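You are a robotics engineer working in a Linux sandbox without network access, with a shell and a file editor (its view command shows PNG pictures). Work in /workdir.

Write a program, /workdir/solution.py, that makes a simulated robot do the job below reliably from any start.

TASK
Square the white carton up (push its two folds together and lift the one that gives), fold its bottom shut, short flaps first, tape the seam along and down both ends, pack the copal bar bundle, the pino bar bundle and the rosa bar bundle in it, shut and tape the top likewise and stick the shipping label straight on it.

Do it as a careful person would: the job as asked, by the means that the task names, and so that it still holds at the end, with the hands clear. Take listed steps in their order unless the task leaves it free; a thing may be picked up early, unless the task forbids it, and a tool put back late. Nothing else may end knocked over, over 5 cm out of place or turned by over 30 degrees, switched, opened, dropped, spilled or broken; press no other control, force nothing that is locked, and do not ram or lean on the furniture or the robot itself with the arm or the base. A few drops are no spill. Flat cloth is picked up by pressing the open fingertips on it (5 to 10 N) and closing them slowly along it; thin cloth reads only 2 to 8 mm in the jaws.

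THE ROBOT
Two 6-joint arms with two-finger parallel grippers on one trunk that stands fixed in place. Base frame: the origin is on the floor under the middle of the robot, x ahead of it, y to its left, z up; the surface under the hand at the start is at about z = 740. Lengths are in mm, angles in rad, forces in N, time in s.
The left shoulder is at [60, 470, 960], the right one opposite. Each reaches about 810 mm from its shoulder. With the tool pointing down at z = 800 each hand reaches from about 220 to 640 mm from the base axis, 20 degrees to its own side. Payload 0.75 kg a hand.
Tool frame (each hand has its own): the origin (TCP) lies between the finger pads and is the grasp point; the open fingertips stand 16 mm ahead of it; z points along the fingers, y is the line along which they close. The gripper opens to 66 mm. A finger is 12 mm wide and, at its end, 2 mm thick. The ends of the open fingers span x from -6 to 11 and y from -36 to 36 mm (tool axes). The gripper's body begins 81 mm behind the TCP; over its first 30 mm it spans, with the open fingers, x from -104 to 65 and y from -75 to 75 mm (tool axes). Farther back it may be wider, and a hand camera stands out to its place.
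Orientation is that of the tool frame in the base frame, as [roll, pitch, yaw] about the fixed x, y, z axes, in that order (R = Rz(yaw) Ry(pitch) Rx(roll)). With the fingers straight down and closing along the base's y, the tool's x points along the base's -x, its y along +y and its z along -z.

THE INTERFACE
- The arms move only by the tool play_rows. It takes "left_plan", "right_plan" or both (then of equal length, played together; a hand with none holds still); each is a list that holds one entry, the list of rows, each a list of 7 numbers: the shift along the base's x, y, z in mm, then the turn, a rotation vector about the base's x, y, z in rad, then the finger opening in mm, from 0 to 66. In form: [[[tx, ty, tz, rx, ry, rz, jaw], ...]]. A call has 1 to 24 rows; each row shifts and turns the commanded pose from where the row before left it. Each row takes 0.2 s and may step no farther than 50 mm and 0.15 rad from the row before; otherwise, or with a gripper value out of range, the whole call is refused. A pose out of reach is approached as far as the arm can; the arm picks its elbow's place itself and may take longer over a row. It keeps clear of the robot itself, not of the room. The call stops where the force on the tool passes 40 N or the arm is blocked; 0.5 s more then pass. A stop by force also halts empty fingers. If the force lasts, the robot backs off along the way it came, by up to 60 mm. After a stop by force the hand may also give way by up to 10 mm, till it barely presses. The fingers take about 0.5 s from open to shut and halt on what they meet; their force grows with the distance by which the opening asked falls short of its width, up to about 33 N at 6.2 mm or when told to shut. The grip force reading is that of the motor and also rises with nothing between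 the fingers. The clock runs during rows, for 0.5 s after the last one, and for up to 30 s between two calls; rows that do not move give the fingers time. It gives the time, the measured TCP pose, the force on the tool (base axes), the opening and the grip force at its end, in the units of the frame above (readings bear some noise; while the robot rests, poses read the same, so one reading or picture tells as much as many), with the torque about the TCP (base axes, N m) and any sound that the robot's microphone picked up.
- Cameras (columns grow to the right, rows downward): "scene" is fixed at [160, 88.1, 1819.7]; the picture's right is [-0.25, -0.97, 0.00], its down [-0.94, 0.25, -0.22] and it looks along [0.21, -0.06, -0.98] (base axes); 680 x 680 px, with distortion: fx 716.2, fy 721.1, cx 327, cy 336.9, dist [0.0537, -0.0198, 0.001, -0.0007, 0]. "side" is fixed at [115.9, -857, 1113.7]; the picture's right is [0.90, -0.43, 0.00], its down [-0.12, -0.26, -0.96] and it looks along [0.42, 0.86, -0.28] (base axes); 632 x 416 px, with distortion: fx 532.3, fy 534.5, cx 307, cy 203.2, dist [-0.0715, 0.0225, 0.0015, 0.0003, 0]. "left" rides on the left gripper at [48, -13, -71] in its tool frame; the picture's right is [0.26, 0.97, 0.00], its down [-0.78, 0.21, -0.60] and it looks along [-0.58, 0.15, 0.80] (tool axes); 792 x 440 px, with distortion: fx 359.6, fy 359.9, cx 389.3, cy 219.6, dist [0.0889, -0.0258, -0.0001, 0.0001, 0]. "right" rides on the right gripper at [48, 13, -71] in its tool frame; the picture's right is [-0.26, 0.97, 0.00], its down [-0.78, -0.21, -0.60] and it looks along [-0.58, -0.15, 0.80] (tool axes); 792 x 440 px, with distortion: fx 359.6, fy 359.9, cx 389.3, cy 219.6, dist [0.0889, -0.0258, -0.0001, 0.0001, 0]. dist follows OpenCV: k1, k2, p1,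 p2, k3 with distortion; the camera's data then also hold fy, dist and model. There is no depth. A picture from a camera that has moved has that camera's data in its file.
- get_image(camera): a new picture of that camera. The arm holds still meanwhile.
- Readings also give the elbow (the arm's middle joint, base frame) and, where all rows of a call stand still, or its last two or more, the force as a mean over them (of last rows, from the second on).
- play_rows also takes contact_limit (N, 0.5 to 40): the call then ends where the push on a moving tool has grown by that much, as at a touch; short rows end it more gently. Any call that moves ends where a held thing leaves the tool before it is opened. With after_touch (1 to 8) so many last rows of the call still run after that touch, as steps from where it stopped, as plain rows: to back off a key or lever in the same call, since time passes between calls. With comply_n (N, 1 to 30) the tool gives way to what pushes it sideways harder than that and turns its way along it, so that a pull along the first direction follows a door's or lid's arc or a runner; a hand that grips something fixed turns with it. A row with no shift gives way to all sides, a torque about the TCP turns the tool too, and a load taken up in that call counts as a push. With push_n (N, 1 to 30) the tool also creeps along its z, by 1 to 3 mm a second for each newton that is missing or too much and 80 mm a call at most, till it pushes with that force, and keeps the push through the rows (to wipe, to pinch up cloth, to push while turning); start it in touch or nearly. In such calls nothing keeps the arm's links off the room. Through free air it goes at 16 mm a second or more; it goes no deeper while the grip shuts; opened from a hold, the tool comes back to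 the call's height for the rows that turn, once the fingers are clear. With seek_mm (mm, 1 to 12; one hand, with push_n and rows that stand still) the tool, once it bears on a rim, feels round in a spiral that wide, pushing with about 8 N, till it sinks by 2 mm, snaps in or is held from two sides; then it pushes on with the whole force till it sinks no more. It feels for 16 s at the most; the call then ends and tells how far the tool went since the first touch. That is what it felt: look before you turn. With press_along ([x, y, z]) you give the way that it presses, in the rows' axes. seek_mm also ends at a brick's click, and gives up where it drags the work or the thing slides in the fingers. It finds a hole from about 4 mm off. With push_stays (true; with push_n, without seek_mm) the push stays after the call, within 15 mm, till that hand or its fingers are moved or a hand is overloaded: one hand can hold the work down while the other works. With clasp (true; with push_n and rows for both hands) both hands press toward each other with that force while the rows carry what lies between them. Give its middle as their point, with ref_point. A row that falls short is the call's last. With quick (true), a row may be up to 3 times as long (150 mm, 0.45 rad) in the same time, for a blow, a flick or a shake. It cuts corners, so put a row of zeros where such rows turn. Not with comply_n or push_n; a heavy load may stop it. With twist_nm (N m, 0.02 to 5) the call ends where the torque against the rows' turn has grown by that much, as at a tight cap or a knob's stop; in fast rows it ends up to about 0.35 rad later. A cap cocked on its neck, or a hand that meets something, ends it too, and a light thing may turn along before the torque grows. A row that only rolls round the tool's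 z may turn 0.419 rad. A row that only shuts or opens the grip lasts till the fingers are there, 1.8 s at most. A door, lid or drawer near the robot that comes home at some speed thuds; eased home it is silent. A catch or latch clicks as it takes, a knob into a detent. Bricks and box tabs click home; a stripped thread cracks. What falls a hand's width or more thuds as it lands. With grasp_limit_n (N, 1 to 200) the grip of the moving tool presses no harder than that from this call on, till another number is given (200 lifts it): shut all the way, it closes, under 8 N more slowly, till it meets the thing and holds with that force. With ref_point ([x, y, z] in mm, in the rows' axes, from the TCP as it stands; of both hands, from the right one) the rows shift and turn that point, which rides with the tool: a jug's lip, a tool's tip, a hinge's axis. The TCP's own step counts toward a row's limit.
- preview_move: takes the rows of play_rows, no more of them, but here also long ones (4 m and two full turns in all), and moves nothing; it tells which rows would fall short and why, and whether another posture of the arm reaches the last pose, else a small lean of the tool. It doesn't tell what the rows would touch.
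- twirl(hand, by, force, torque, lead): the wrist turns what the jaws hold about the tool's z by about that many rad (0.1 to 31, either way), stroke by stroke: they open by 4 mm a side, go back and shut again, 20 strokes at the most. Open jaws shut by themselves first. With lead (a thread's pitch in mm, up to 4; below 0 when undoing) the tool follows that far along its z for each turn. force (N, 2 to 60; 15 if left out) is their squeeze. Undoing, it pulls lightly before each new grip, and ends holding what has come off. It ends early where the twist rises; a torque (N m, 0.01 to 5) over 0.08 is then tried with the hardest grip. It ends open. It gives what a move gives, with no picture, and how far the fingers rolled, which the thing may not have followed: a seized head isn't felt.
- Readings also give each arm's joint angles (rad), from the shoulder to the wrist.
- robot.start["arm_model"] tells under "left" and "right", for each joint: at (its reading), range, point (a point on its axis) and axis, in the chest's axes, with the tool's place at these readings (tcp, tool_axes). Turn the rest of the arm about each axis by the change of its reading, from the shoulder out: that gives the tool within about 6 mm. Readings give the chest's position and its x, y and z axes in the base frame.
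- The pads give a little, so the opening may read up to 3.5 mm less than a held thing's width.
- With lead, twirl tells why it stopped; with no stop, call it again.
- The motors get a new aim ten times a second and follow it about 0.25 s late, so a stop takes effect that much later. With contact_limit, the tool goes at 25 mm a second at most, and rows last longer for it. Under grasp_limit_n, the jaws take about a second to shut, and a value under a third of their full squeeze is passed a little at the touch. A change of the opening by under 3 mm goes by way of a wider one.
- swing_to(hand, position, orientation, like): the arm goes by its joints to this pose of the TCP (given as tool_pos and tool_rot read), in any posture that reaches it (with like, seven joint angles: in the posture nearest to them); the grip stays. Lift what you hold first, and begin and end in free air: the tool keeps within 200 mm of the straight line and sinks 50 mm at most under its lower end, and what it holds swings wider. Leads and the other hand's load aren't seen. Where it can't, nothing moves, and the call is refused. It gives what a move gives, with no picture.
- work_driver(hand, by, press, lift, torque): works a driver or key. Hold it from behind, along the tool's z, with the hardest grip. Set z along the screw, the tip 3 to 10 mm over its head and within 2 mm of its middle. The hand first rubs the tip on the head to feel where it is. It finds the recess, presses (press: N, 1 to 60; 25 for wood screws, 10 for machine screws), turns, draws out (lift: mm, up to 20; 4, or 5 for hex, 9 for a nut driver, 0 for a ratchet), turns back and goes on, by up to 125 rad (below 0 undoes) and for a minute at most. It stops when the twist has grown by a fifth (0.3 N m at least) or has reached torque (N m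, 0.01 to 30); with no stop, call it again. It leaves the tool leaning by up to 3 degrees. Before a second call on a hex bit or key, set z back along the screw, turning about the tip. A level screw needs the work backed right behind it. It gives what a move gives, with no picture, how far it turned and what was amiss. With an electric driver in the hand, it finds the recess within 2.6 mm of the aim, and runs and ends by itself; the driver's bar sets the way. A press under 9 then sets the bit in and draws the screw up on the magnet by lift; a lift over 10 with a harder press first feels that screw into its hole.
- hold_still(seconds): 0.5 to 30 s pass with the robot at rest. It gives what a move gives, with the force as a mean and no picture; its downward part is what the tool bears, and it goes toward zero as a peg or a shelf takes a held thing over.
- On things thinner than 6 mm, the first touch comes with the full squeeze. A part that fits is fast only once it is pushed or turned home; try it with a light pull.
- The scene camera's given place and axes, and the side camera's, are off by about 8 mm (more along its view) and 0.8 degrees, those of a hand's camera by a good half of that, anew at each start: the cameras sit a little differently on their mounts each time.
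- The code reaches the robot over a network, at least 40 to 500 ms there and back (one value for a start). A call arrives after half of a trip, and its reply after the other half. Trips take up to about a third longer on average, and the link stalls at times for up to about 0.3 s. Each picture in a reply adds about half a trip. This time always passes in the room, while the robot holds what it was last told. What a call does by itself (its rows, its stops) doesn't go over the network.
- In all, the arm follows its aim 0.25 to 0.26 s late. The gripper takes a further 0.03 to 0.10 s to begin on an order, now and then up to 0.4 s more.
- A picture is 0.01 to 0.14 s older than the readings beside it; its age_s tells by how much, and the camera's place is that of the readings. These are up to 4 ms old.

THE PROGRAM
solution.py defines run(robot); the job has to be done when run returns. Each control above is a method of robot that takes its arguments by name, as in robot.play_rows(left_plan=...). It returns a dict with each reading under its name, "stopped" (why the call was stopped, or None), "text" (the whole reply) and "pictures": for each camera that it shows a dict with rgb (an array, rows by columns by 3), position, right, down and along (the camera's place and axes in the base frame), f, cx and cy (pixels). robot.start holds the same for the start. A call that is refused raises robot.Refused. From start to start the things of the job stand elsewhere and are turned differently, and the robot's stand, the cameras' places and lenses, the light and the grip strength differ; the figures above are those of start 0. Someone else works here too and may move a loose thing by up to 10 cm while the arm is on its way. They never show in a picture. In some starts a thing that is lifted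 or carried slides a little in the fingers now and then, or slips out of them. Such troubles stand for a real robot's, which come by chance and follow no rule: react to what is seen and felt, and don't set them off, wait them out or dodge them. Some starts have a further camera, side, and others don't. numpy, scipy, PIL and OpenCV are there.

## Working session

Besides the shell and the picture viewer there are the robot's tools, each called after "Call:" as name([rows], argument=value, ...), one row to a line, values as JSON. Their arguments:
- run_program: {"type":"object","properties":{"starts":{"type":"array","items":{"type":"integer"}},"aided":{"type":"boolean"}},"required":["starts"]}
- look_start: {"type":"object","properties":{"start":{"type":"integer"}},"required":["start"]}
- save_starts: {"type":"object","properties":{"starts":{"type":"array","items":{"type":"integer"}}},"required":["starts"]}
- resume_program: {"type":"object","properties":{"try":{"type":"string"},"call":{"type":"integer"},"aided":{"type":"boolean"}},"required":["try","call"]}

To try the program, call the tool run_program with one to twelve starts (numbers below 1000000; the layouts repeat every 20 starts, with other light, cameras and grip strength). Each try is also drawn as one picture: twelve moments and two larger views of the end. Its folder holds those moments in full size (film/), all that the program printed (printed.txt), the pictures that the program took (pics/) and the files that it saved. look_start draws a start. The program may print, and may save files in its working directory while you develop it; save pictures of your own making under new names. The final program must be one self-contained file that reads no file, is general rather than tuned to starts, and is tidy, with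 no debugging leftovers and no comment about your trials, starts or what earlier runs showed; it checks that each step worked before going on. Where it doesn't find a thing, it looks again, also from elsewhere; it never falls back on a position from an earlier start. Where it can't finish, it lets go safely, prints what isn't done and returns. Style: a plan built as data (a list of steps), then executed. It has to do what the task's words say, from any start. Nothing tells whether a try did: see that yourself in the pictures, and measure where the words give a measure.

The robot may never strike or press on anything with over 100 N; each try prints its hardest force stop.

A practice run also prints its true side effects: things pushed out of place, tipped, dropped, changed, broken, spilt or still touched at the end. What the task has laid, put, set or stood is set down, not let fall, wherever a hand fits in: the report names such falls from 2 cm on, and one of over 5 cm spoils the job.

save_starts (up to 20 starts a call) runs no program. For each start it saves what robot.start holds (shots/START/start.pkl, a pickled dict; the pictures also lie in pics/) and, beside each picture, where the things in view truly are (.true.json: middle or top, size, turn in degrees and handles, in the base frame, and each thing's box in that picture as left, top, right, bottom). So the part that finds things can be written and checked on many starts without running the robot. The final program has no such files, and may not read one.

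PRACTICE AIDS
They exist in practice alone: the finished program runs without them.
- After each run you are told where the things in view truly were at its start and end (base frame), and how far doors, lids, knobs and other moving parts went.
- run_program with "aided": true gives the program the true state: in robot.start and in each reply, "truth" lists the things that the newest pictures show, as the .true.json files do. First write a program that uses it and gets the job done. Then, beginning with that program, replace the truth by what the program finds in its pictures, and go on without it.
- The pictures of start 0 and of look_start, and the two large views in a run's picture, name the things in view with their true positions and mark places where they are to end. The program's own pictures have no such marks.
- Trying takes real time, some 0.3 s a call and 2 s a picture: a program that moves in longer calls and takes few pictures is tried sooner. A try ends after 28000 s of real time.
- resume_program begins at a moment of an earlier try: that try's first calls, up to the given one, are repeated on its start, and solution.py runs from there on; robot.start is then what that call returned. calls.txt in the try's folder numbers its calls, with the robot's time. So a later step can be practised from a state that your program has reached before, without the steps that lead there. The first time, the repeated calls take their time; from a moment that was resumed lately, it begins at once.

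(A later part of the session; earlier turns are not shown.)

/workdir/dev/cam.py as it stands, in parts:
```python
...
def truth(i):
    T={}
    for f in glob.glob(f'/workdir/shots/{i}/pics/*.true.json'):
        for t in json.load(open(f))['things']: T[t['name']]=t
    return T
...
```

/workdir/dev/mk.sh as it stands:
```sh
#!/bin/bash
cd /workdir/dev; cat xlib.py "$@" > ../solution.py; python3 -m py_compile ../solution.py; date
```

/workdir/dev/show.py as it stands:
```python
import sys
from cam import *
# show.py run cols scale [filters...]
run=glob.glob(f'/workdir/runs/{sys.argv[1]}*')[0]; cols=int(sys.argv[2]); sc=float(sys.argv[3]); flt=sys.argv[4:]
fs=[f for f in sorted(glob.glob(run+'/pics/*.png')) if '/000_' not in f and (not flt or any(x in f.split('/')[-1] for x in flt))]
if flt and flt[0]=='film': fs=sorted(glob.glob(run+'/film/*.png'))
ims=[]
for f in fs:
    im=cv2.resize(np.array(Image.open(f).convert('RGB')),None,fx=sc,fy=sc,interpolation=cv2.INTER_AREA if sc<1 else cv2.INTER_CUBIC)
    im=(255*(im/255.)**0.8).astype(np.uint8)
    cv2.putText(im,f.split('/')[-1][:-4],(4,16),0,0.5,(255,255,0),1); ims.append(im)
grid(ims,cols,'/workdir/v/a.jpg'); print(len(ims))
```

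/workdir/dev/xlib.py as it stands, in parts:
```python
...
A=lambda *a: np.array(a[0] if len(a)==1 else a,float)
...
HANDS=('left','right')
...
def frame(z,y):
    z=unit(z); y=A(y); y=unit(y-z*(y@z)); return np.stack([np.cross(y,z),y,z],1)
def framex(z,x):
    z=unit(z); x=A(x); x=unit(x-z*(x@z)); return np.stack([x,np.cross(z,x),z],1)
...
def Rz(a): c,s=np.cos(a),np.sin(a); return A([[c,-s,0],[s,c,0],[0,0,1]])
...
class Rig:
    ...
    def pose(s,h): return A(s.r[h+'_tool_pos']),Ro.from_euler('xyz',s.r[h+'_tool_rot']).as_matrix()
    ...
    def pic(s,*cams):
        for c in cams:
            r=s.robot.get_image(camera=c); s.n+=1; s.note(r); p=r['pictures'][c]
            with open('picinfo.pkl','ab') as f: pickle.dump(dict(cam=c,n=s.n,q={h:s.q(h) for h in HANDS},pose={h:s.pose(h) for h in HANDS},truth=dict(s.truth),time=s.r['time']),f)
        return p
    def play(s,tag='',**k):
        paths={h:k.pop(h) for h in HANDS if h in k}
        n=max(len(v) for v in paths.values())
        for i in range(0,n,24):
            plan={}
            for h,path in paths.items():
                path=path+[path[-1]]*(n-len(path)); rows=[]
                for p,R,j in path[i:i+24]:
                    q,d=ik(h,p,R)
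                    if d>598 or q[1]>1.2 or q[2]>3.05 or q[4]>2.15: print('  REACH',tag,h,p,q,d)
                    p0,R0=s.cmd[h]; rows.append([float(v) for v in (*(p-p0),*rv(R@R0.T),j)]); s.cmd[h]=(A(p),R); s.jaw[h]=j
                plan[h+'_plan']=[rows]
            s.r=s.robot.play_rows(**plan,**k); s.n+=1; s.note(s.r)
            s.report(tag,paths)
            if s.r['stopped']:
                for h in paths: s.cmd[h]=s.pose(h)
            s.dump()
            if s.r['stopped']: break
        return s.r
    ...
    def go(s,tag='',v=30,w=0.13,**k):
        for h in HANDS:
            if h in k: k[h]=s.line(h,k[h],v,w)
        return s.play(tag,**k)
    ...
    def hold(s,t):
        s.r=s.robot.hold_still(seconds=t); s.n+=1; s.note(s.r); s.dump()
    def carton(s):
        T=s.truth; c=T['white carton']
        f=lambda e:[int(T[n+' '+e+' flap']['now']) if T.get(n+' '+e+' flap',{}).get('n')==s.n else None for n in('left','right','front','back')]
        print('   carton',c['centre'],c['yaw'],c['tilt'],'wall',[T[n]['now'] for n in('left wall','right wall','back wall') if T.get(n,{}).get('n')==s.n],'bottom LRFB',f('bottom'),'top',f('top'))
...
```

View /workdir/v/a.jpg

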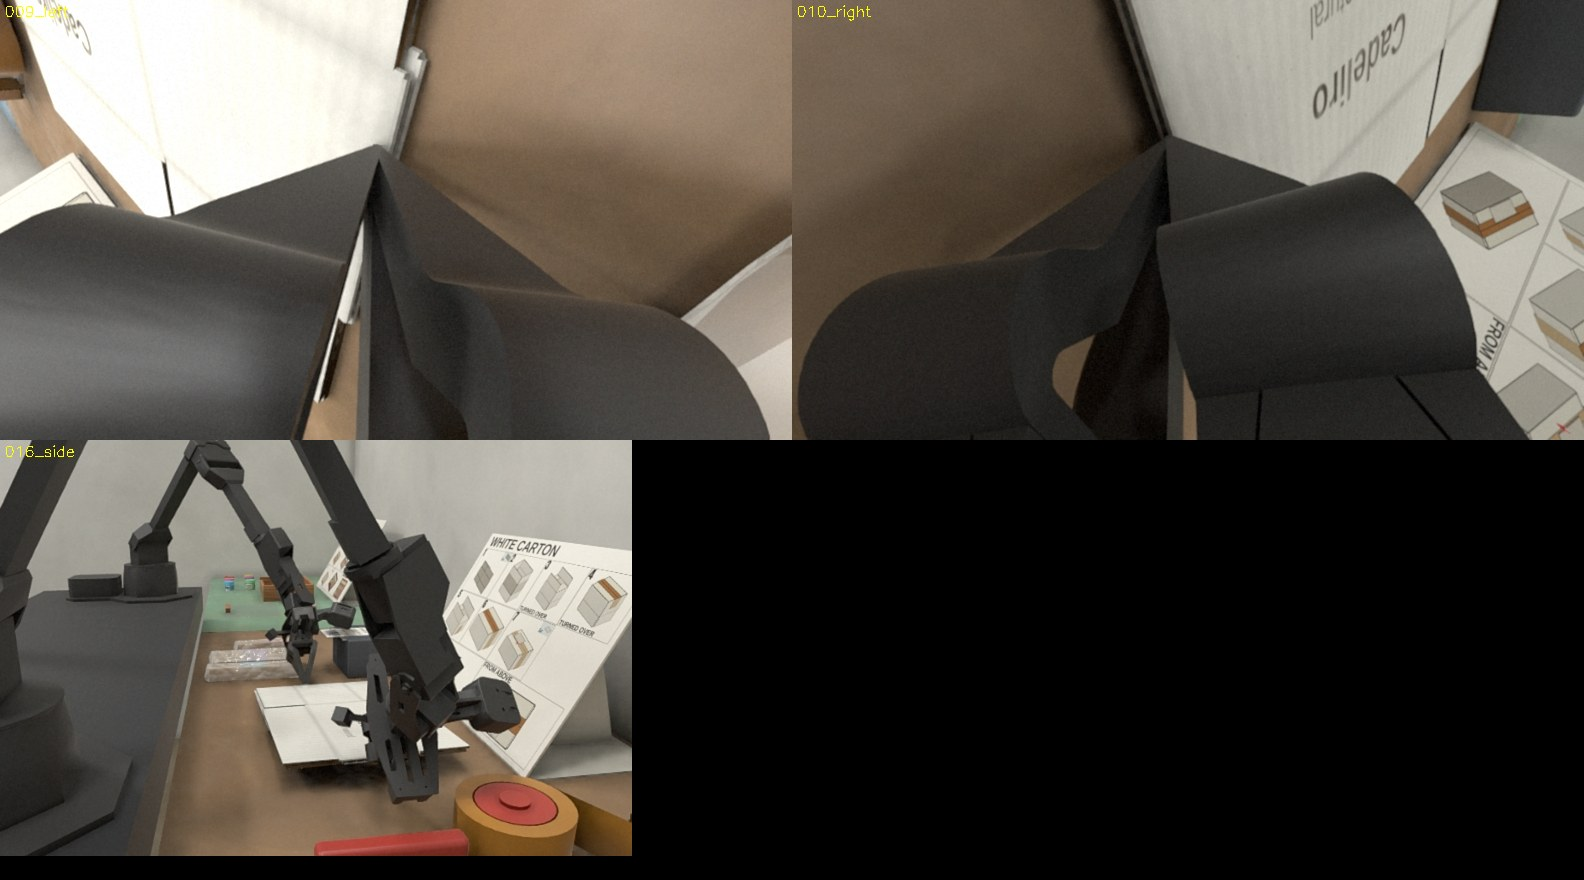

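```bash
cd /workdir/dev; cat e5.py; cat ../runs/008*/out.txt; python3 show.py 008 2 0.8
```

```text
def run(robot):
    g=Rig(robot); c=g.truth['white carton']; a=np.radians(c['yaw']); u=A(np.cos(a),np.sin(a),0); v=np.cross(Z,u); o=A(c['centre']); o[2]=740
    # pictures of the right gripper
    RL=framex([0,-1,-0.75],-Z)
    g.go('pose',left=[([400,20,960],RL)],right=[([430,-130,960],DOWN,66),2]); g.pic('left')
    g.go('pose',right=[([430,-130,960],DOWN,0),3]); g.pic('left','right')
    g.go('pose',right=[([430,-130,960],framex(-Z,u),40),2]); g.pic('left')
    g.go('pose',right=[([430,-130,960],framex(-Z,u),0),3]); g.pic('left')
    t=np.radians(30); RL=frame(u*np.sin(t)-Z*np.cos(t),-u); RR=framex(-Z,u)
    L=lambda x,z:(o+u*x-v*15+Z*z-16*RL[:,2],RL,0)
    Rr=lambda x,z:(o+u*x-v*15+Z*z-16*RR[:,2],RR,40)
    g.go('over',left=[L(-117,100),L(-117,20),2],right=[Rr(256,100),Rr(256,20),2])
    for z in (4,-2,-6): g.go('dn',left=[L(-117,z+1),2],right=[Rr(256,z),2],v=5)
    g.pic('left','right','side')
    for x in (240,230,220,210):
        g.go('in',right=[Rr(x,-6),2],v=3); g.carton()
    g.pic('left','right')
    for z in (10,20,30,45):
        g.go(f'up{z}',right=[Rr(208,z),2],v=4); g.carton()
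    g.pic('left','right','side')
3.6 pose | l [400  27 960] e[0 7 0] r[0 1 0] F[-3  2  1] w65.9 | r [ 425 -132  965] e[-5 -2  5] r[0 0 0] F[-3 -2  0] w65.9 
6.0 pose | r [ 427 -132  964] e[-3 -2  4] r[0 0 0] F[ 0 -1  0] w0.0 
10.7 pose | r [ 429 -130  963] e[-1  0  3] r[0 2 0] F[-4 -4 -1] w40.0 
13.0 pose | r [ 429 -130  964] e[-1  0  4] r[0 2 0] F[-3 -2 -1] w0.0 
17.9 over | l [379  22 778] e[2 2 4] r[ 0 -1  0] F[0 0 2] w0.0 | r [ 400 -360  784] e[2 1 8] r[0 1 0] F[1 1 1] w40.0 
19.9 dn | l [378  23 763] e[1 3 4] r[ 0 -1  0] F[1 0 1] w0.0 | r [ 398 -360  769] e[1 0 9] r[1 1 0] F[1 0 1] w40.0 
21.4 dn | l [378  22 757] e[0 2 4] r[ 0 -1  0] F[ 1 -1  1] w0.0 | r [ 398 -360  763] e[1 0 9] r[1 1 0] F[2 0 1] w40.0 
22.8 dn | l [377  23 754] e[0 3 5] r[ 0 -1  0] F[-1  4  8] w0.0 | r [ 397 -360  758] e[0 0 8] r[0 1 0] F[1 0 2] w40.0 
26.6 in | r [ 394 -348  757] e[-2 -3  7] r[0 2 0] F[-3 -3  4] w40.0 
   carton [399.0, -104.0, 742.0] -87.0 0 wall [2.0, 2.0, 178.0] bottom LRFB [0, 0, 0, 0] top [0, 0, None, 0]
28.5 in | r [ 394 -337  757] e[-2 -2  7] r[0 2 0] F[-2 -2  2] w40.0 
   carton [398.0, -100.0, 742.0] -87.0 0 wall [2.0, 2.0, 178.0] bottom LRFB [0, 0, 0, 0] top [0, 0, None, 0]
30.6 in | r [ 394 -330  757] e[-1 -5  7] r[ 0  2 -1] F[-3 -5  2] w40.0 
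   carton [397.0, -93.0, 742.0] -87.0 0 wall [2.0, 2.0, 178.0] bottom LRFB [0, 0, 0, 0] top [0, 0, None, 0]
32.6 in | r [ 396 -328  757] e[  0 -14   7] r[ 0  2 -2] F[ -3 -12   6] w39.7 
   carton [397.0, -92.0, 742.0] -86.0 0 wall [2.0, 2.0, 178.0] bottom LRFB [0, 0, 0, 0] top [0, 0, None, 0]
35.5 up10 | r [ 389 -328  758] e[ -6 -16  -8] r[-1  4 -2] F[  1 -10  -2] w40.2 
   carton [396.0, -92.0, 742.0] -88.0 0 wall [2.0, 2.0, 178.0] bottom LRFB [0, 0, 0, 0] top [0, 0, None, 0]
37.3 up20 | r [ 389 -328  768] e[ -6 -16  -8] r[-1  4 -1] F[  1 -11  -2] w40.2 
   carton [396.0, -92.0, 745.0] -88.0 2 wall [2.0, 2.0, 178.0] bottom LRFB [0, 0, 0, 0] top [0, 0, None, 0]
39.1 up30 | r [ 390 -327  778] e[ -5 -15  -8] r[-1  4 -2] F[  1 -10  -2] w40.2 
   carton [396.0, -92.0, 748.0] -88.0 3 wall [2.0, 2.0, 178.0] bottom LRFB [0, 0, 0, 0] top [0, 0, None, 0]
41.1 up45 | r [ 390 -326  793] e[ -4 -13  -8] r[-1  4 -1] F[  1 -11  -2] w40.2 
   carton [396.0, -91.0, 753.0] -88.0 6 wall [2.0, 2.0, 178.0] bottom LRFB [0, 0, 0, 0] top [0, 0, 0, None]
13
```

View /workdir/v/a.jpg

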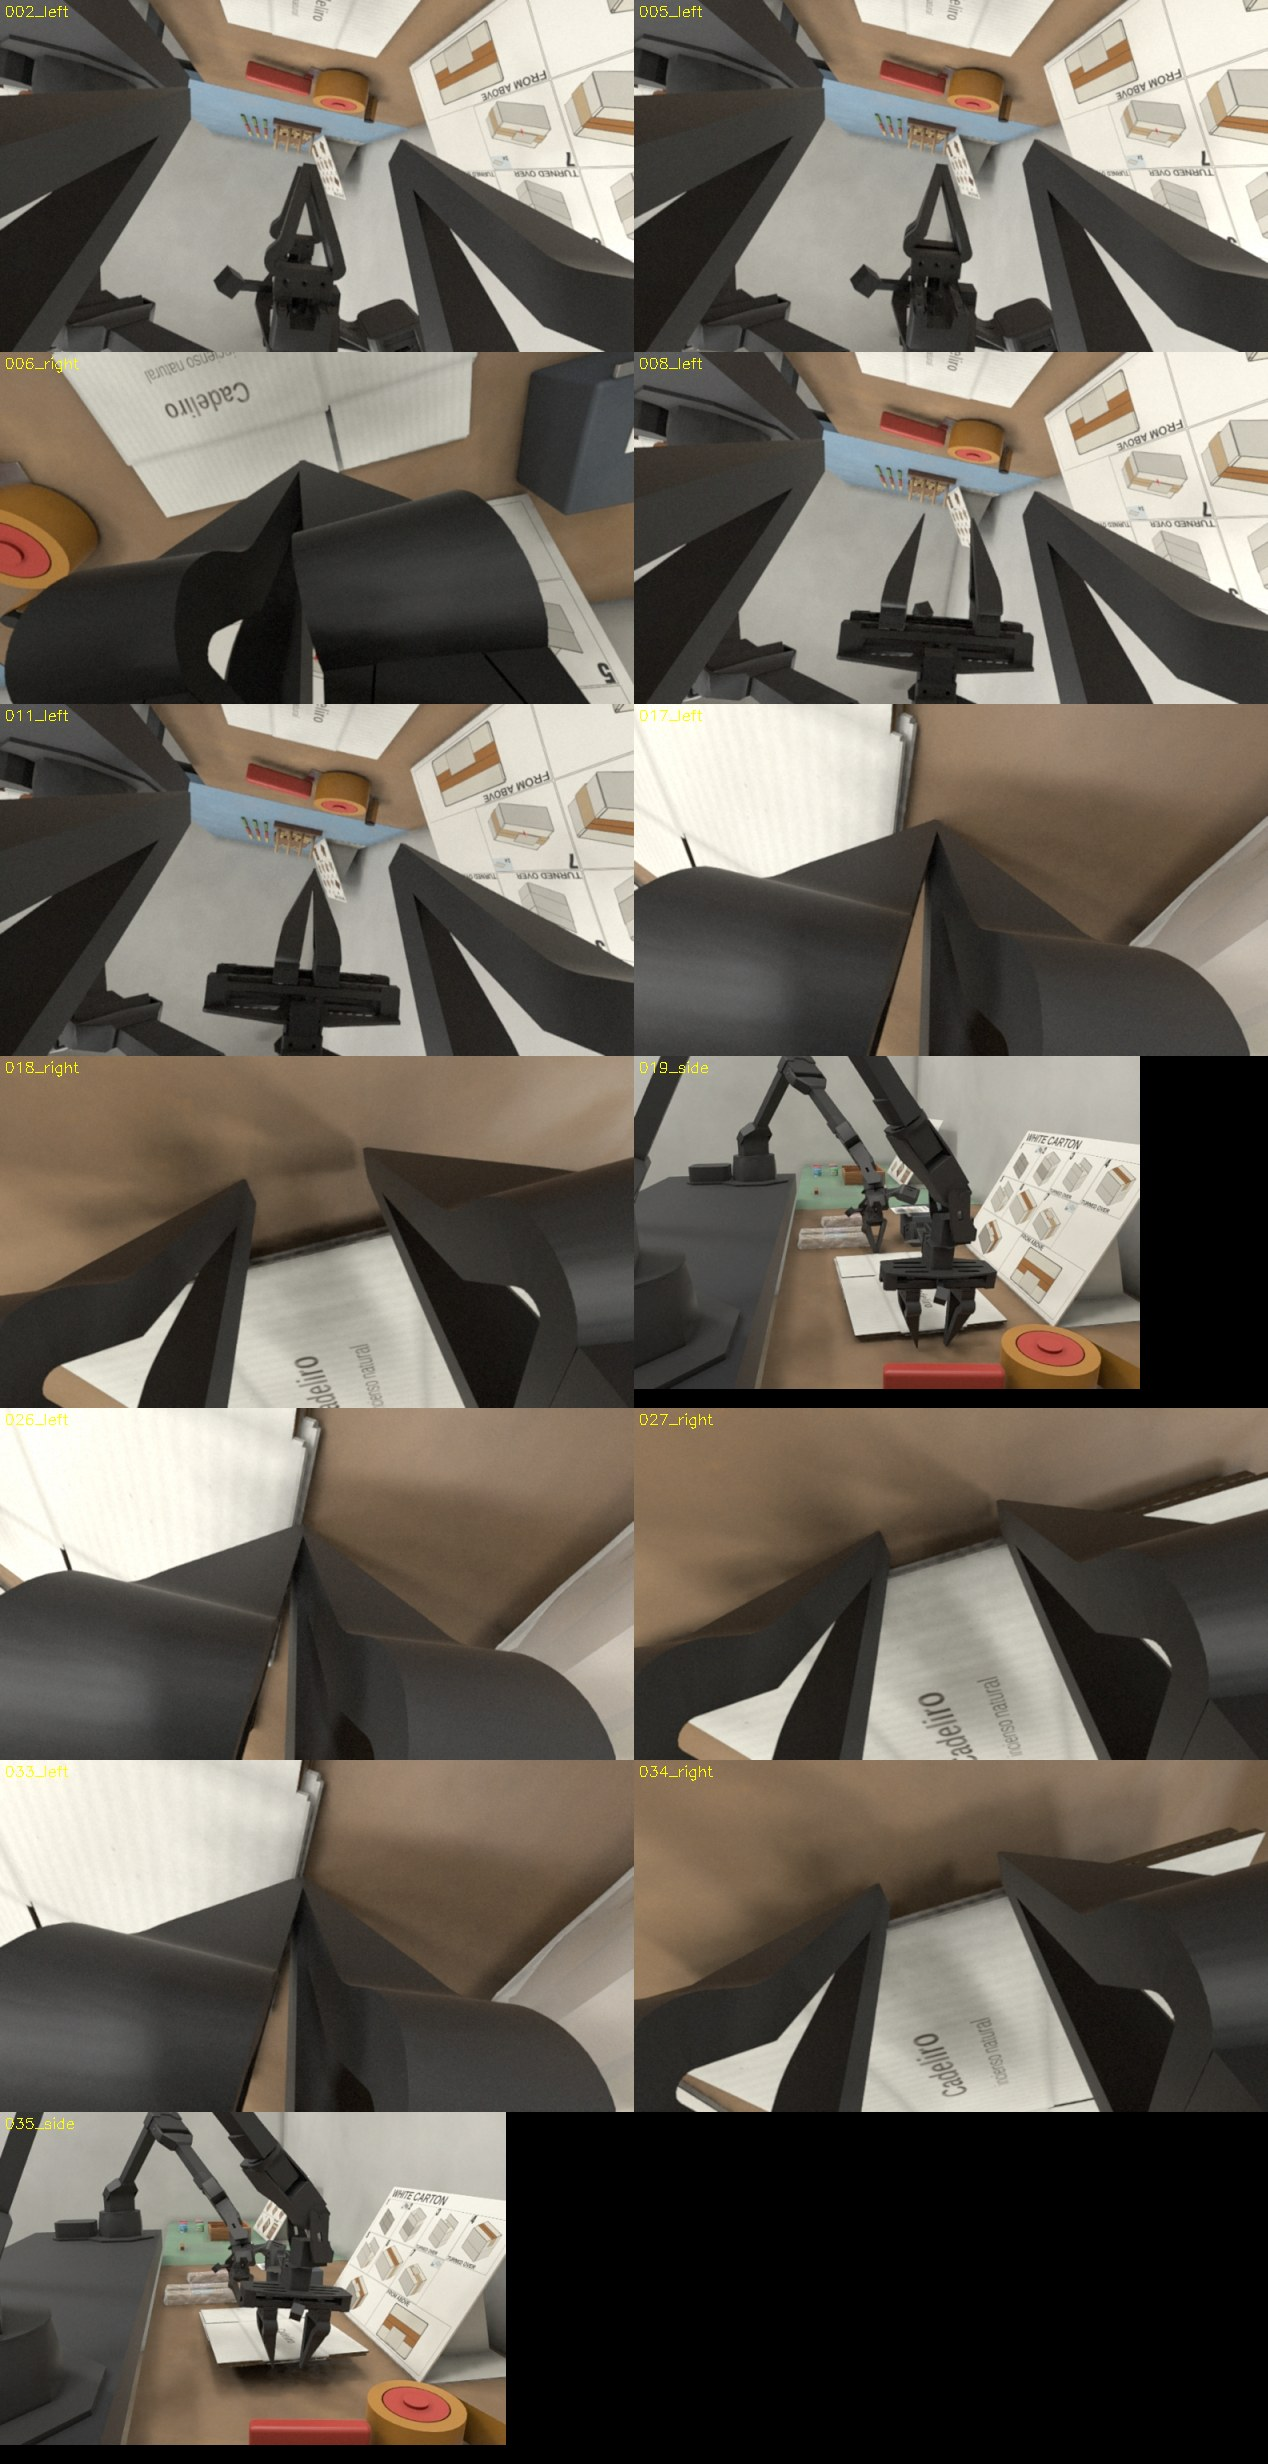

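```bash
cd /workdir/dev; cat > e8.py <<'E'
def run(robot):
    g=Rig(robot)
    def fr():
        c=g.truth['white carton']; a=np.radians(c['yaw']); u=A(np.cos(a),np.sin(a),0); v=np.cross(Z,u); o=A(c['centre']); o[2]=740; return o,u,v
    o,u,v=fr()
    t=np.radians(35); RL=frame(u*np.sin(t)-Z*np.cos(t),-u); RR=framex(-Z,u)
    L=lambda x,z,y=-78,j=0:(o+u*x+v*y+Z*z-16*RL[:,2],RL,j)
    Rr=lambda x,z,y=-22:(o+u*x+v*y+Z*z-16*RR[:,2],RR,30)
    g.go('over',left=[L(5,100),L(5,30),L(5,0)+(4,),2],right=[Rr(255,100),Rr(255,20),Rr(255,-6)+(4,),Rr(243,-6),2]); g.carton()
    for x in (25,40,55):
        g.go('slide',left=[L(x,-3),1],v=4); g.carton()
    g.go('press',left=[L(48,-18),1],v=5); g.carton(); g.pic('left')
    o,u,v=fr()
    for x,z in ((234,-4),(234,15),(233,30),(231,45),(231,20),(233,0)):
        g.go(f'up{z}',right=[Rr(x,z),1],v=5); g.carton()
        if z==45: g.pic('left','side')
    g.go('off',right=[Rr(255,0),2],v=5); g.carton()
E
./mk.sh e8.py; python3 dry.py 17 | grep REACH
```

```text
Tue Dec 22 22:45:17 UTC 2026
```

Call:
run_program(starts=[17], aided=true)

```text
start 17: the program ran to its end; ended at 25 s after 15 calls; force stops 1, the hardest at 40 N; side effects: order carton back bottom is still touched; order carton left bottom is still touched; picture: runs/011_start17/film.png
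truly, at the start (base frame, mm): white carton middle [350.0, -34.0, 742.0], turned -86.0 degrees; copal bar bundle middle [479.0, 112.0, 753.0], turned -94.0 degrees; white carton inside top [308.0, -37.0, 808.0], turned -86.0 degrees; pino bar bundle middle [376.0, 180.0, 753.0], turned -95.0 degrees; rosa bar bundle middle [376.0, 319.0, 753.0], turned -74.0 degrees; shipping label middle [549.0, 239.0, 815.0], turned -108.0 degrees; white carton left bottom flap middle [270.0, 1.0, 748.0], turned to 0.0 degrees (shut 90.0, open 0.0); white carton front bottom flap middle [269.0, -39.0, 742.0], turned to 0.0 degrees (shut 90.0, open 0.0); white carton left wall middle [348.0, 6.0, 748.0], turned to 2.0 degrees (shut 90.0, open 0.0); white carton back bottom flap middle [277.0, -169.0, 750.0], turned to 0.0 degrees (shut 90.0, open 0.0); white carton back wall middle [359.0, -163.0, 750.0], turned to 178.0 degrees (shut 90.0, open 0.0); white carton left top flap middle [425.0, 11.0, 748.0], turned to 0.0 degrees (shut 90.0, open 0.0); white carton front top flap middle [431.0, -28.0, 742.0], turned to 0.0 degrees (shut 90.0, open 0.0); white carton back top flap middle [440.0, -158.0, 750.0], turned to 0.0 degrees (shut 90.0, open 0.0); label feeder middle [585.0, 228.0, 777.0], turned -108.0 degrees
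truly, at the end (base frame, mm): white carton middle [359.0, -63.0, 742.0], turned -86.0 degrees; copal bar bundle middle [479.0, 112.0, 753.0], turned -94.0 degrees; white carton inside top [317.0, -67.0, 808.0], turned -86.0 degrees; pino bar bundle middle [376.0, 180.0, 753.0], turned -95.0 degrees; rosa bar bundle middle [376.0, 319.0, 753.0], turned -74.0 degrees; shipping label middle [549.0, 239.0, 815.0], turned -108.0 degrees; white carton front bottom flap middle [278.0, -70.0, 742.0], turned to -0.1 degrees (shut 90.0, open 0.0); white carton left bottom flap middle [279.0, -29.0, 748.0], turned to 0.7 degrees (shut 90.0, open 0.0); white carton right wall middle [373.0, -233.0, 744.0], turned to 2.0 degrees (shut 90.0, open 0.0); white carton left wall middle [356.0, -23.0, 748.0], turned to 2.0 degrees (shut 90.0, open 0.0); white carton back bottom flap middle [288.0, -199.0, 750.0], turned to -0.1 degrees (shut 90.0, open 0.0); white carton back wall middle [369.0, -193.0, 750.0], turned to 178.0 degrees (shut 90.0, open 0.0); white carton front top flap middle [440.0, -57.0, 742.0], turned to 0.0 degrees (shut 90.0, open 0.0); white carton back top flap middle [451.0, -187.0, 750.0], turned to 0.0 degrees (shut 90.0, open 0.0); red tape gun middle [496.0, -388.0, 769.0], turned 2.0 degrees; white carton left top flap middle [433.0, -17.0, 748.0], turned to 0.0 degrees (shut 90.0, open 0.0)
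truly, parts that move: white carton left bottom flap turns from 90 (shut) to 0 (open) degrees: 0 at the start, 0 to 0.7 on the way, 0.7 at the end; white carton front bottom flap turns from 90 (shut) to 0 (open) degrees: 0 at the start, -0.1 to 0 on the way, -0.1 at the end; white carton left wall turns from 90 (shut) to 0 (open) degrees: 2 at the start, 2 to 2 on the way, 2 at the end; white carton back bottom flap turns from 90 (shut) to 0 (open) degrees: 0 at the start, -0.1 to 0.4 on the way, -0.1 at the end; white carton back wall turns from 90 (shut) to 0 (open) degrees: 178 at the start, 178 to 178 on the way, 178 at the end; white carton left top flap turns from 90 (shut) to 0 (open) degrees: 0 at the start, 0 to 0 on the way, 0 at the end; white carton front top flap turns from 90 (shut) to 0 (open) degrees: 0 at the start, 0 to 0 on the way, 0 at the end; white carton back top flap turns from 90 (shut) to 0 (open) degrees: 0 at the start, 0 to 0 on the way, 0 at the end
```

```bash
cd /workdir; cat runs/011*/out.txt; cd dev; python3 show.py 011 2 0.9
```

```text
5.2/6 over | l [272 -37 769] e[ 1 -1 16] r[-1 -1  0] F[-4  7 18] w0.0 | r [ 340 -282  758] e[-5 -5  8] r[0 2 0] F[-2 -2  1] w29.9 
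   carton [352.0, -38.0, 742.0] -86.0 0 wall [2.0, 178.0] bottom LRFB [0, None, 0, 0] top [0, None, 0, 0]
7.2/9 slide | l [278 -55 769] e[ 5  0 19] r[-2 -1  1] F[-4 14 20] w0.0 
   carton [354.0, -44.0, 742.0] -86.0 0 wall [2.0, 178.0] bottom LRFB [0, None, 0, 0] top [0, None, 0, 0]
8.8/11 slide | l [280 -67 766] e[ 6  3 16] r[-1 -1  1] F[-5 17 20] w0.0 
   carton [355.0, -45.0, 742.0] -86.0 0 wall [2.0, 178.0] bottom LRFB [0, None, 0, 0] top [0, None, 0, 0]
10.4/14 slide | l [283 -77 766] e[ 7  9 16] r[-1  0  2] F[0 3 7] w0.0 {'stopped': 'stopped in row 5 (left hand): the force on the tool passed its limit at 40 N (the readings are from after the stop); the commanded pose is now the measured one'}
   carton [357.0, -54.0, 742.0] -85.0 0 wall [2.0, 178.0] bottom LRFB [0, None, 0, 0] top [0, None, 0, 0]
12.6/18 press | l [284 -81 766] e[ 9 -3 31] r[-2 -1  1] F[-8 26 26] w0.0 
   carton [358.0, -58.0, 742.0] -85.0 0 wall [2.0, 178.0] bottom LRFB [0, None, 0, 0] top [0, None, 0, 0]
14.4/21 up-4 | r [ 355 -306  759] e[ -2 -13   7] r[-1  2  1] F[-3 -2  1] w29.9 
   carton [359.0, -61.0, 742.0] -85.0 0 wall [2.0, 178.0] bottom LRFB [0, None, 0, 0] top [0, None, 0, 0]
16.0/24 up15 | r [ 351 -308  770] e[ -5 -15  -1] r[-1  3  1] F[ 0  0 -2] w29.9 
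   carton [359.0, -62.0, 742.0] -85.0 0 wall [2.0, 178.0] bottom LRFB [0, None, 0, 0] top [0, None, 0, 0]
17.6/28 up30 | r [ 351 -308  786] e[ -5 -16   0] r[-1  3  1] F[-1  0 -2] w29.9 
   carton [359.0, -62.0, 742.0] -85.0 0 wall [2.0, 178.0] bottom LRFB [0, None, 0, 0] top [0, None, 0, 0]
19.2/31 up45 | r [ 353 -307  800] e[ -3 -17  -1] r[-1  3  0] F[ 0  0 -2] w29.9 
   carton [359.0, -62.0, 742.0] -85.0 0 wall [2.0, 178.0] bottom LRFB [0, None, 0, 0] top [0, None, 0, 0]
21.3/37 up20 | r [ 360 -303  789] e[  4 -13  13] r[0 1 1] F[0 0 1] w29.9 
   carton [359.0, -63.0, 742.0] -85.0 0 wall [2.0, 178.0] bottom LRFB [0, None, 0, 0] top [0, None, 0, 0]
23.1/41 up0 | r [ 360 -303  770] e[  4 -11  14] r[0 1 1] F[0 1 1] w29.9 
   carton [359.0, -63.0, 742.0] -86.0 0 wall [2.0, 178.0] bottom LRFB [0, None, 0, 0] top [0, None, 0, 0]
25.1/44 off | r [ 360 -325  765] e[  1 -11   9] r[0 2 1] F[2 2 1] w29.9 
   carton [359.0, -63.0, 742.0] -86.0 0 wall [2.0, 178.0] bottom LRFB [0, None, 0, 0] top [0, None, 0, 0]
3
```

View /workdir/v/a.jpg

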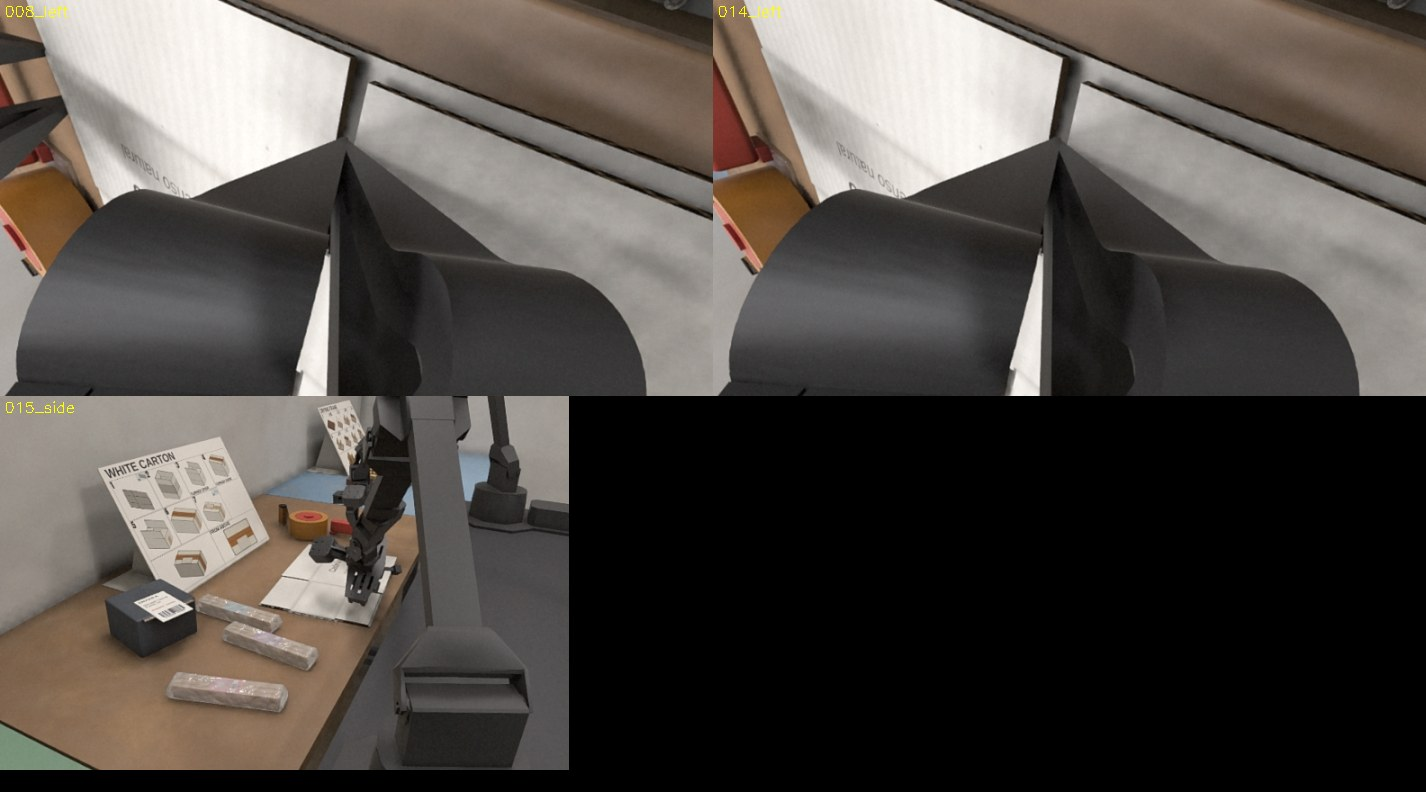

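```bash
cd /workdir/dev; python3 - <<'E'
s=open('xlib.py').read()
s=s.replace("for h in paths: s.cmd[h]=s.pose(h)","for h in HANDS: s.cmd[h]=s.pose(h)")
open('xlib.py','w').write(s)
E
cat > e9.py <<'E'
def run(robot):
    g=Rig(robot)
    def fr():
        c=g.truth['white carton']; a=np.radians(c['yaw']); u=A(np.cos(a),np.sin(a),0); v=np.cross(Z,u); o=A(c['centre']); o[2]=740; return o,u,v
    o,u,v=fr()
    t=np.radians(28); RL=frame(u*np.sin(t)-Z*np.cos(t),v); RR=framex(-Z,u)
    if RL[2,0]>0: RL=RL@Rz(np.pi)
    L=lambda x,z,y=0,j=60:(o+u*x+v*y+Z*z-16*RL[:,2],RL,j)
    Rr=lambda x,z,y:(o+u*x+v*y+Z*z-16*RR[:,2],RR,0)
    g.go('over',left=[L(-15,100),L(-15,30),L(-15,0)+(4,),2],right=[Rr(255,100,-100),Rr(255,20,-100),Rr(255,-5,-100)+(4,),2]); g.carton()
    o,u,v=fr()
    g.go('in',right=[Rr(233,-5,-100),1],v=6); g.carton()
    arc=lambda x,a,s:Rr(x,6+52*np.sin(np.radians(a)),s*(48+52*np.cos(np.radians(a))))
    for a in (15,30,45):
        g.go(f'arc{a}',right=[arc(233,a,-1),1],v=6); g.carton()
    g.pic('right')
    g.go('off',right=[arc(255,45,-1),1],v=8); g.carton()
    o,u,v=fr(); t=np.radians(40); RR=frame(-u*np.sin(t)-Z*np.cos(t),-u)
    g.go('over',right=[Rr(255,60,95),Rr(250,20,95),Rr(250,-10,95)+(4,),1]); g.carton()
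    g.go('in',right=[Rr(222,-8,95),1],v=5); g.carton()
    for a in (15,30,45,60,80):
        g.go(f'arc{a}',right=[arc(222,a,1),1],v=6); g.carton()
    g.pic('right','side')
    g.go('off',right=[arc(260,80,1),1],v=8); g.carton()
    g.hold(3); g.carton()
E
./mk.sh e9.py; python3 dry.py 2 | grep -E "REACH|over"
```

```text
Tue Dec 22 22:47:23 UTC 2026
5.3/0 over | l [398 -82 754] e[0 0 0] r[0 0 0] F[0 0 0] w[ 0.9  1.1  0.9  0.4  0.8 -0.8] | r [ 312 -364  751] e[0 0 0] r[0 0 0] F[ 0 -1  0] w[ 0.4  0.3  2.4  0.   0.4 -1.2] 
19.3/0 over | r [ 507 -359  742] e[0 0 0] r[0 0 0] F[ 0 -1  0] w[-0.   0.8  1.6  0.9  1.  -0.7] 
```

Call:
run_program(starts=[2], aided=true)

```text
start 2: the program ran to its end; ended at 38 s after 18 calls; force stops 2, the hardest at 41 N; side effects: order carton left is still touched; picture: runs/012_start2/film.png
truly, at the start (base frame, mm): white carton middle [399.0, -104.0, 742.0], turned -87.0 degrees; copal bar bundle middle [290.0, 90.0, 753.0], turned -89.0 degrees; white carton inside top [357.0, -106.0, 808.0], turned -87.0 degrees; pino bar bundle middle [289.0, 142.0, 753.0], turned -90.0 degrees; rosa bar bundle middle [345.0, 267.0, 753.0], turned 101.0 degrees; shipping label middle [472.0, 112.0, 815.0], turned -87.0 degrees; white carton left bottom flap middle [319.0, -68.0, 748.0], turned to 0.0 degrees (shut 90.0, open 0.0); white carton front bottom flap middle [317.0, -108.0, 742.0], turned to 0.0 degrees (shut 90.0, open 0.0); white carton left wall middle [397.0, -64.0, 748.0], turned to 2.0 degrees (shut 90.0, open 0.0); white carton back bottom flap middle [323.0, -238.0, 750.0], turned to 0.0 degrees (shut 90.0, open 0.0); white carton left top flap middle [474.0, -61.0, 748.0], turned to 0.0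 degrees (shut 90.0, open 0.0); white carton back wall middle [405.0, -234.0, 750.0], turned to 178.0 degrees (shut 90.0, open 0.0); white carton front top flap middle [480.0, -101.0, 742.0], turned to 0.0 degrees (shut 90.0, open 0.0); white carton right bottom flap middle [329.0, -278.0, 744.0], turned to -0.0 degrees (shut 90.0, open 0.0); white carton right wall middle [406.0, -274.0, 744.0], turned to 2.0 degrees (shut 90.0, open 0.0); white carton back top flap middle [486.0, -230.0, 750.0], turned to 0.0 degrees (shut 90.0, open 0.0)
truly, at the end (base frame, mm): copal bar bundle middle [290.0, 90.0, 753.0], turned -89.0 degrees; white carton inside top [358.0, -112.0, 808.0], turned -87.0 degrees; pino bar bundle middle [289.0, 142.0, 753.0], turned -90.0 degrees; rosa bar bundle middle [345.0, 267.0, 753.0], turned 101.0 degrees; shipping label middle [472.0, 112.0, 815.0], turned -87.0 degrees; white carton left wall middle [398.0, -70.0, 748.0], turned to 2.0 degrees (shut 90.0, open 0.0); white carton left bottom flap middle [321.0, -73.0, 748.0], turned to 0.0 degrees (shut 90.0, open 0.0); white carton left top flap middle [476.0, -66.0, 748.0], turned to 0.0 degrees (shut 90.0, open 0.0); white carton front bottom flap middle [319.0, -113.0, 742.0], turned to 0.1 degrees (shut 90.0, open 0.0); white carton front top flap middle [482.0, -106.0, 742.0], turned to -0.0 degrees (shut 90.0, open 0.0); red tape gun middle [468.0, -453.0, 769.0], turned -9.0 degrees; white carton right top flap middle [486.0, -276.0, 744.0], turned to -0.0 degrees (shut 90.0, open 0.0); white carton right wall middle [408.0, -280.0, 744.0], turned to 2.0 degrees (shut 90.0, open 0.0); white carton back top flap middle [488.0, -236.0, 750.0], turned to 0.0 degrees (shut 90.0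, open 0.0); white carton back wall middle [406.0, -239.0, 750.0], turned to 178.0 degrees (shut 90.0, open 0.0); white carton back bottom flap middle [325.0, -243.0, 750.0], turned to 0.0 degrees (shut 90.0, open 0.0)
truly, parts that move: white carton left bottom flap turns from 90 (shut) to 0 (open) degrees: 0 at the start, 0 to 0 on the way, 0 at the end; white carton front bottom flap turns from 90 (shut) to 0 (open) degrees: 0 at the start, 0 to 0.1 on the way, 0.1 at the end; white carton left wall turns from 90 (shut) to 0 (open) degrees: 2 at the start, 2 to 2 on the way, 2 at the end; white carton back bottom flap turns from 90 (shut) to 0 (open) degrees: 0 at the start, 0 to 0 on the way, 0 at the end; white carton left top flap turns from 90 (shut) to 0 (open) degrees: 0 at the start, 0 to 0 on the way, 0 at the end; white carton back wall turns from 90 (shut) to 0 (open) degrees: 178 at the start, 178 to 178 on the way, 178 at the end; white carton front top flap turns from 90 (shut) to 0 (open) degrees: 0 at the start, 0 to 0 on the way, -0 at the end; white carton right bottom flap turns from 90 (shut) to 0 (open) degrees: -0 at the start, -0 to -0 on the way, -0 at the end
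```

```bash
cd /workdir; cat runs/012*/out.txt; cd dev; python3 show.py 012 2 0.9
```

```text
5.2/5 over | l [398 -80 767] e[ 0  2 13] r[-1  1  0] F[-4  6 12] w60.2 | r [ 313 -364  761] e[ 0  0 10] r[1 1 0] F[0 0 2] w0.0 
   carton [399.0, -107.0, 742.0] -87.0 0 wall [2.0, 2.0, 178.0] bottom LRFB [0, 0, 0, 0] top [0, None, 0, 0]
7.0/8 in | r [ 308 -348  759] e[-3 -3  8] r[1 1 0] F[-3 -2  2] w0.0 
   carton [399.0, -108.0, 742.0] -87.0 0 wall [2.0, 2.0, 178.0] bottom LRFB [0, 0, 0, 0] top [0, None, 0, 0]
8.9/11 arc15 | r [ 304 -348  775] e[-9 -4  0] r[0 3 0] F[-1 -1 -2] w0.0 
   carton [400.0, -108.0, 742.0] -87.0 0 wall [2.0, 2.0, 178.0] bottom LRFB [0, 0, 0, 0] top [0, None, 0, 0]
10.5/13 arc30 | r [ 309 -348  789] e[-9 -3  1] r[0 3 0] F[ 0 -1 -3] w0.0 
   carton [400.0, -108.0, 742.0] -87.0 0 wall [2.0, 2.0, 178.0] bottom LRFB [0, 0, 0, 0] top [0, None, 0, 0]
12.1/16 arc45 | r [ 318 -348  798] e[-8 -4 -1] r[0 3 0] F[ 0  0 -3] w0.0 
   carton [400.0, -108.0, 742.0] -87.0 0 wall [2.0, 2.0, 178.0] bottom LRFB [0, 0, 0, 0] top [0, None, 0, 0]
14.1/20 off | r [ 325 -367  800] e[-3 -1  2] r[0 3 0] F[ 2  2 -2] w0.0 
   carton [400.0, -109.0, 742.0] -87.0 0 wall [2.0, 2.0, 178.0] bottom LRFB [0, 0, 0, 0] top [0, None, 0, 0]
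18.9/27 over | r [ 519 -363  791] e[11  1 48] r[ 2 -2 -3] F[-1  1  8] w0.0 {'stopped': 'stopped in row 20 (right hand): the force on the tool passed its limit at 41 N (the readings are from after the stop); the commanded pose is now the measured one'}
   carton [400.0, -109.0, 742.0] -87.0 0 wall [2.0, 2.0, 178.0] bottom LRFB [0, None, 0, None] top [0, 0, 0, 0]
22.3/32 in | r [ 527 -347  790] e[ 20 -11  46] r[ 0 -4 -2] F[-2 -1  7] w0.0 {'stopped': 'stopped in row 13 (right hand): the force on the tool passed its limit at 41 N (the readings are from after the stop); the commanded pose is now the measured one'}
   carton [400.0, -110.0, 742.0] -87.0 0 wall [2.0, 2.0, 178.0] bottom LRFB [0, None, 0, None] top [0, 0, 0, 0]
24.3/35 arc15 | r [ 520 -343  789] e[ 9 -7 17] r[ 0 -3  0] F[ 1 -3 13] w0.0 
   carton [400.0, -110.0, 742.0] -87.0 0 wall [2.0, 2.0, 178.0] bottom LRFB [0, None, 0, None] top [0, 0, 0, 0]
25.9/38 arc30 | r [ 512 -342  789] e[ 7 -6  5] r[ 0 -2  0] F[ 4 -3  8] w0.0 
   carton [400.0, -110.0, 742.0] -87.0 0 wall [2.0, 2.0, 178.0] bottom LRFB [0, None, 0, None] top [0, 0, 0, 0]
27.5/40 arc45 | r [ 498 -339  788] e[ 2 -3 -7] r[0 0 0] F[ 5  0 -1] w0.0 
   carton [400.0, -110.0, 742.0] -87.0 0 wall [2.0, 2.0, 178.0] bottom LRFB [0, None, 0, None] top [0, 0, 0, 0]
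29.1/41 arc60 | r [ 484 -338  794] e[-2 -1 -9] r[0 1 0] F[ 4 -1 -3] w0.0 
   carton [400.0, -110.0, 742.0] -87.0 0 wall [2.0, 2.0, 178.0] bottom LRFB [0, None, 0, None] top [0, 0, 0, 0]
30.9/43 arc80 | r [ 466 -338  800] e[-3  0 -9] r[0 1 0] F[ 4  0 -2] w0.0 
   carton [400.0, -110.0, 742.0] -87.0 0 wall [2.0, 2.0, 178.0] bottom LRFB [0, None, 0, None] top [0, 0, 0, 0]
33.8/49 off | r [ 466 -373  801] e[-6  3 -8] r[0 1 0] F[ 0  0 -2] w0.0 
   carton [400.0, -110.0, 742.0] -87.0 0 wall [2.0, 2.0, 178.0] bottom LRFB [0, None, 0, None] top [0, 0, 0, 0]
   carton [400.0, -110.0, 742.0] -87.0 0 wall [2.0, 2.0, 178.0] bottom LRFB [0, None, 0, None] top [0, 0, 0, 0]
3
```

View /workdir/v/a.jpg

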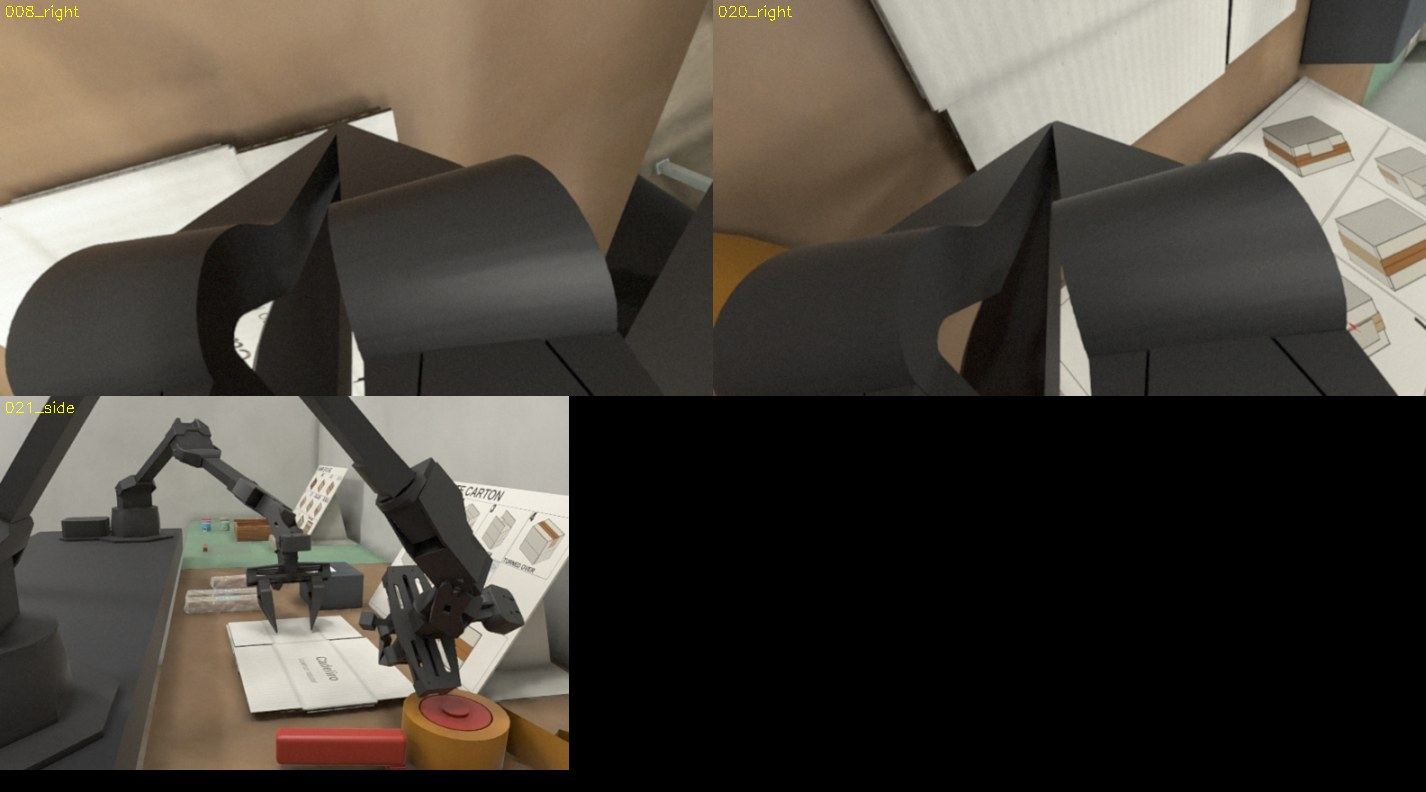

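```bash
cd /workdir/dev; cat > e9.py <<'E'
def run(robot):
    g=Rig(robot)
    def fr():
        c=g.truth['white carton']; a=np.radians(c['yaw']); u=A(np.cos(a),np.sin(a),0); v=np.cross(Z,u); o=A(c['centre']); o[2]=740; return o,u,v
    o,u,v=fr()
    t=np.radians(28); RL=frame(u*np.sin(t)-Z*np.cos(t),v); RR=framex(-Z,u)
    if RL[2,0]>0: RL=RL@Rz(np.pi)
    L=lambda x,z,y=0,j=60:(o+u*x+v*y+Z*z-16*RL[:,2],RL,j)
    Rr=lambda x,z,y:(o+u*x+v*y+Z*z-16*RR[:,2],RR,0)
    g.go('over',left=[L(-15,100),L(-15,30),L(-15,-5)+(4,),2],right=[Rr(250,100,-100),Rr(250,20,-100),Rr(250,-5,-100)+(4,),2]); g.carton()
    o,u,v=fr()
    g.go('in',right=[Rr(222,-5,-100),1],v=6); g.carton()
    arc=lambda x,a,s:Rr(x,4+52*np.sin(np.radians(a)),s*(44+52*np.cos(np.radians(a))))
    for a in (15,30,45,60):
        g.go(f'arc{a}',right=[arc(221,a,-1),1],v=6); g.carton()
    g.pic('right')
    g.go('off',right=[arc(255,60,-1),1],v=8); g.carton()
    o,u,v=fr(); t=np.radians(28); RR=framex(-u*np.sin(t)-Z*np.cos(t),u)
    g.go('over',right=[Rr(255,60,95),Rr(250,20,95),Rr(250,-9,95)+(4,),1]); g.carton()
    g.go('in',right=[Rr(222,-8,95),1],v=5); g.pic('right'); g.carton()
    for a in (15,30,45,60,80):
        g.go(f'arc{a}',right=[arc(221,a,1),1],v=6); g.carton()
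    g.pic('side')
    g.go('off',right=[arc(260,80,1),1],v=8); g.carton()
E
./mk.sh e9.py; python3 dry.py 2 | grep -E "REACH"
```

```text
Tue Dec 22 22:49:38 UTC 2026
```

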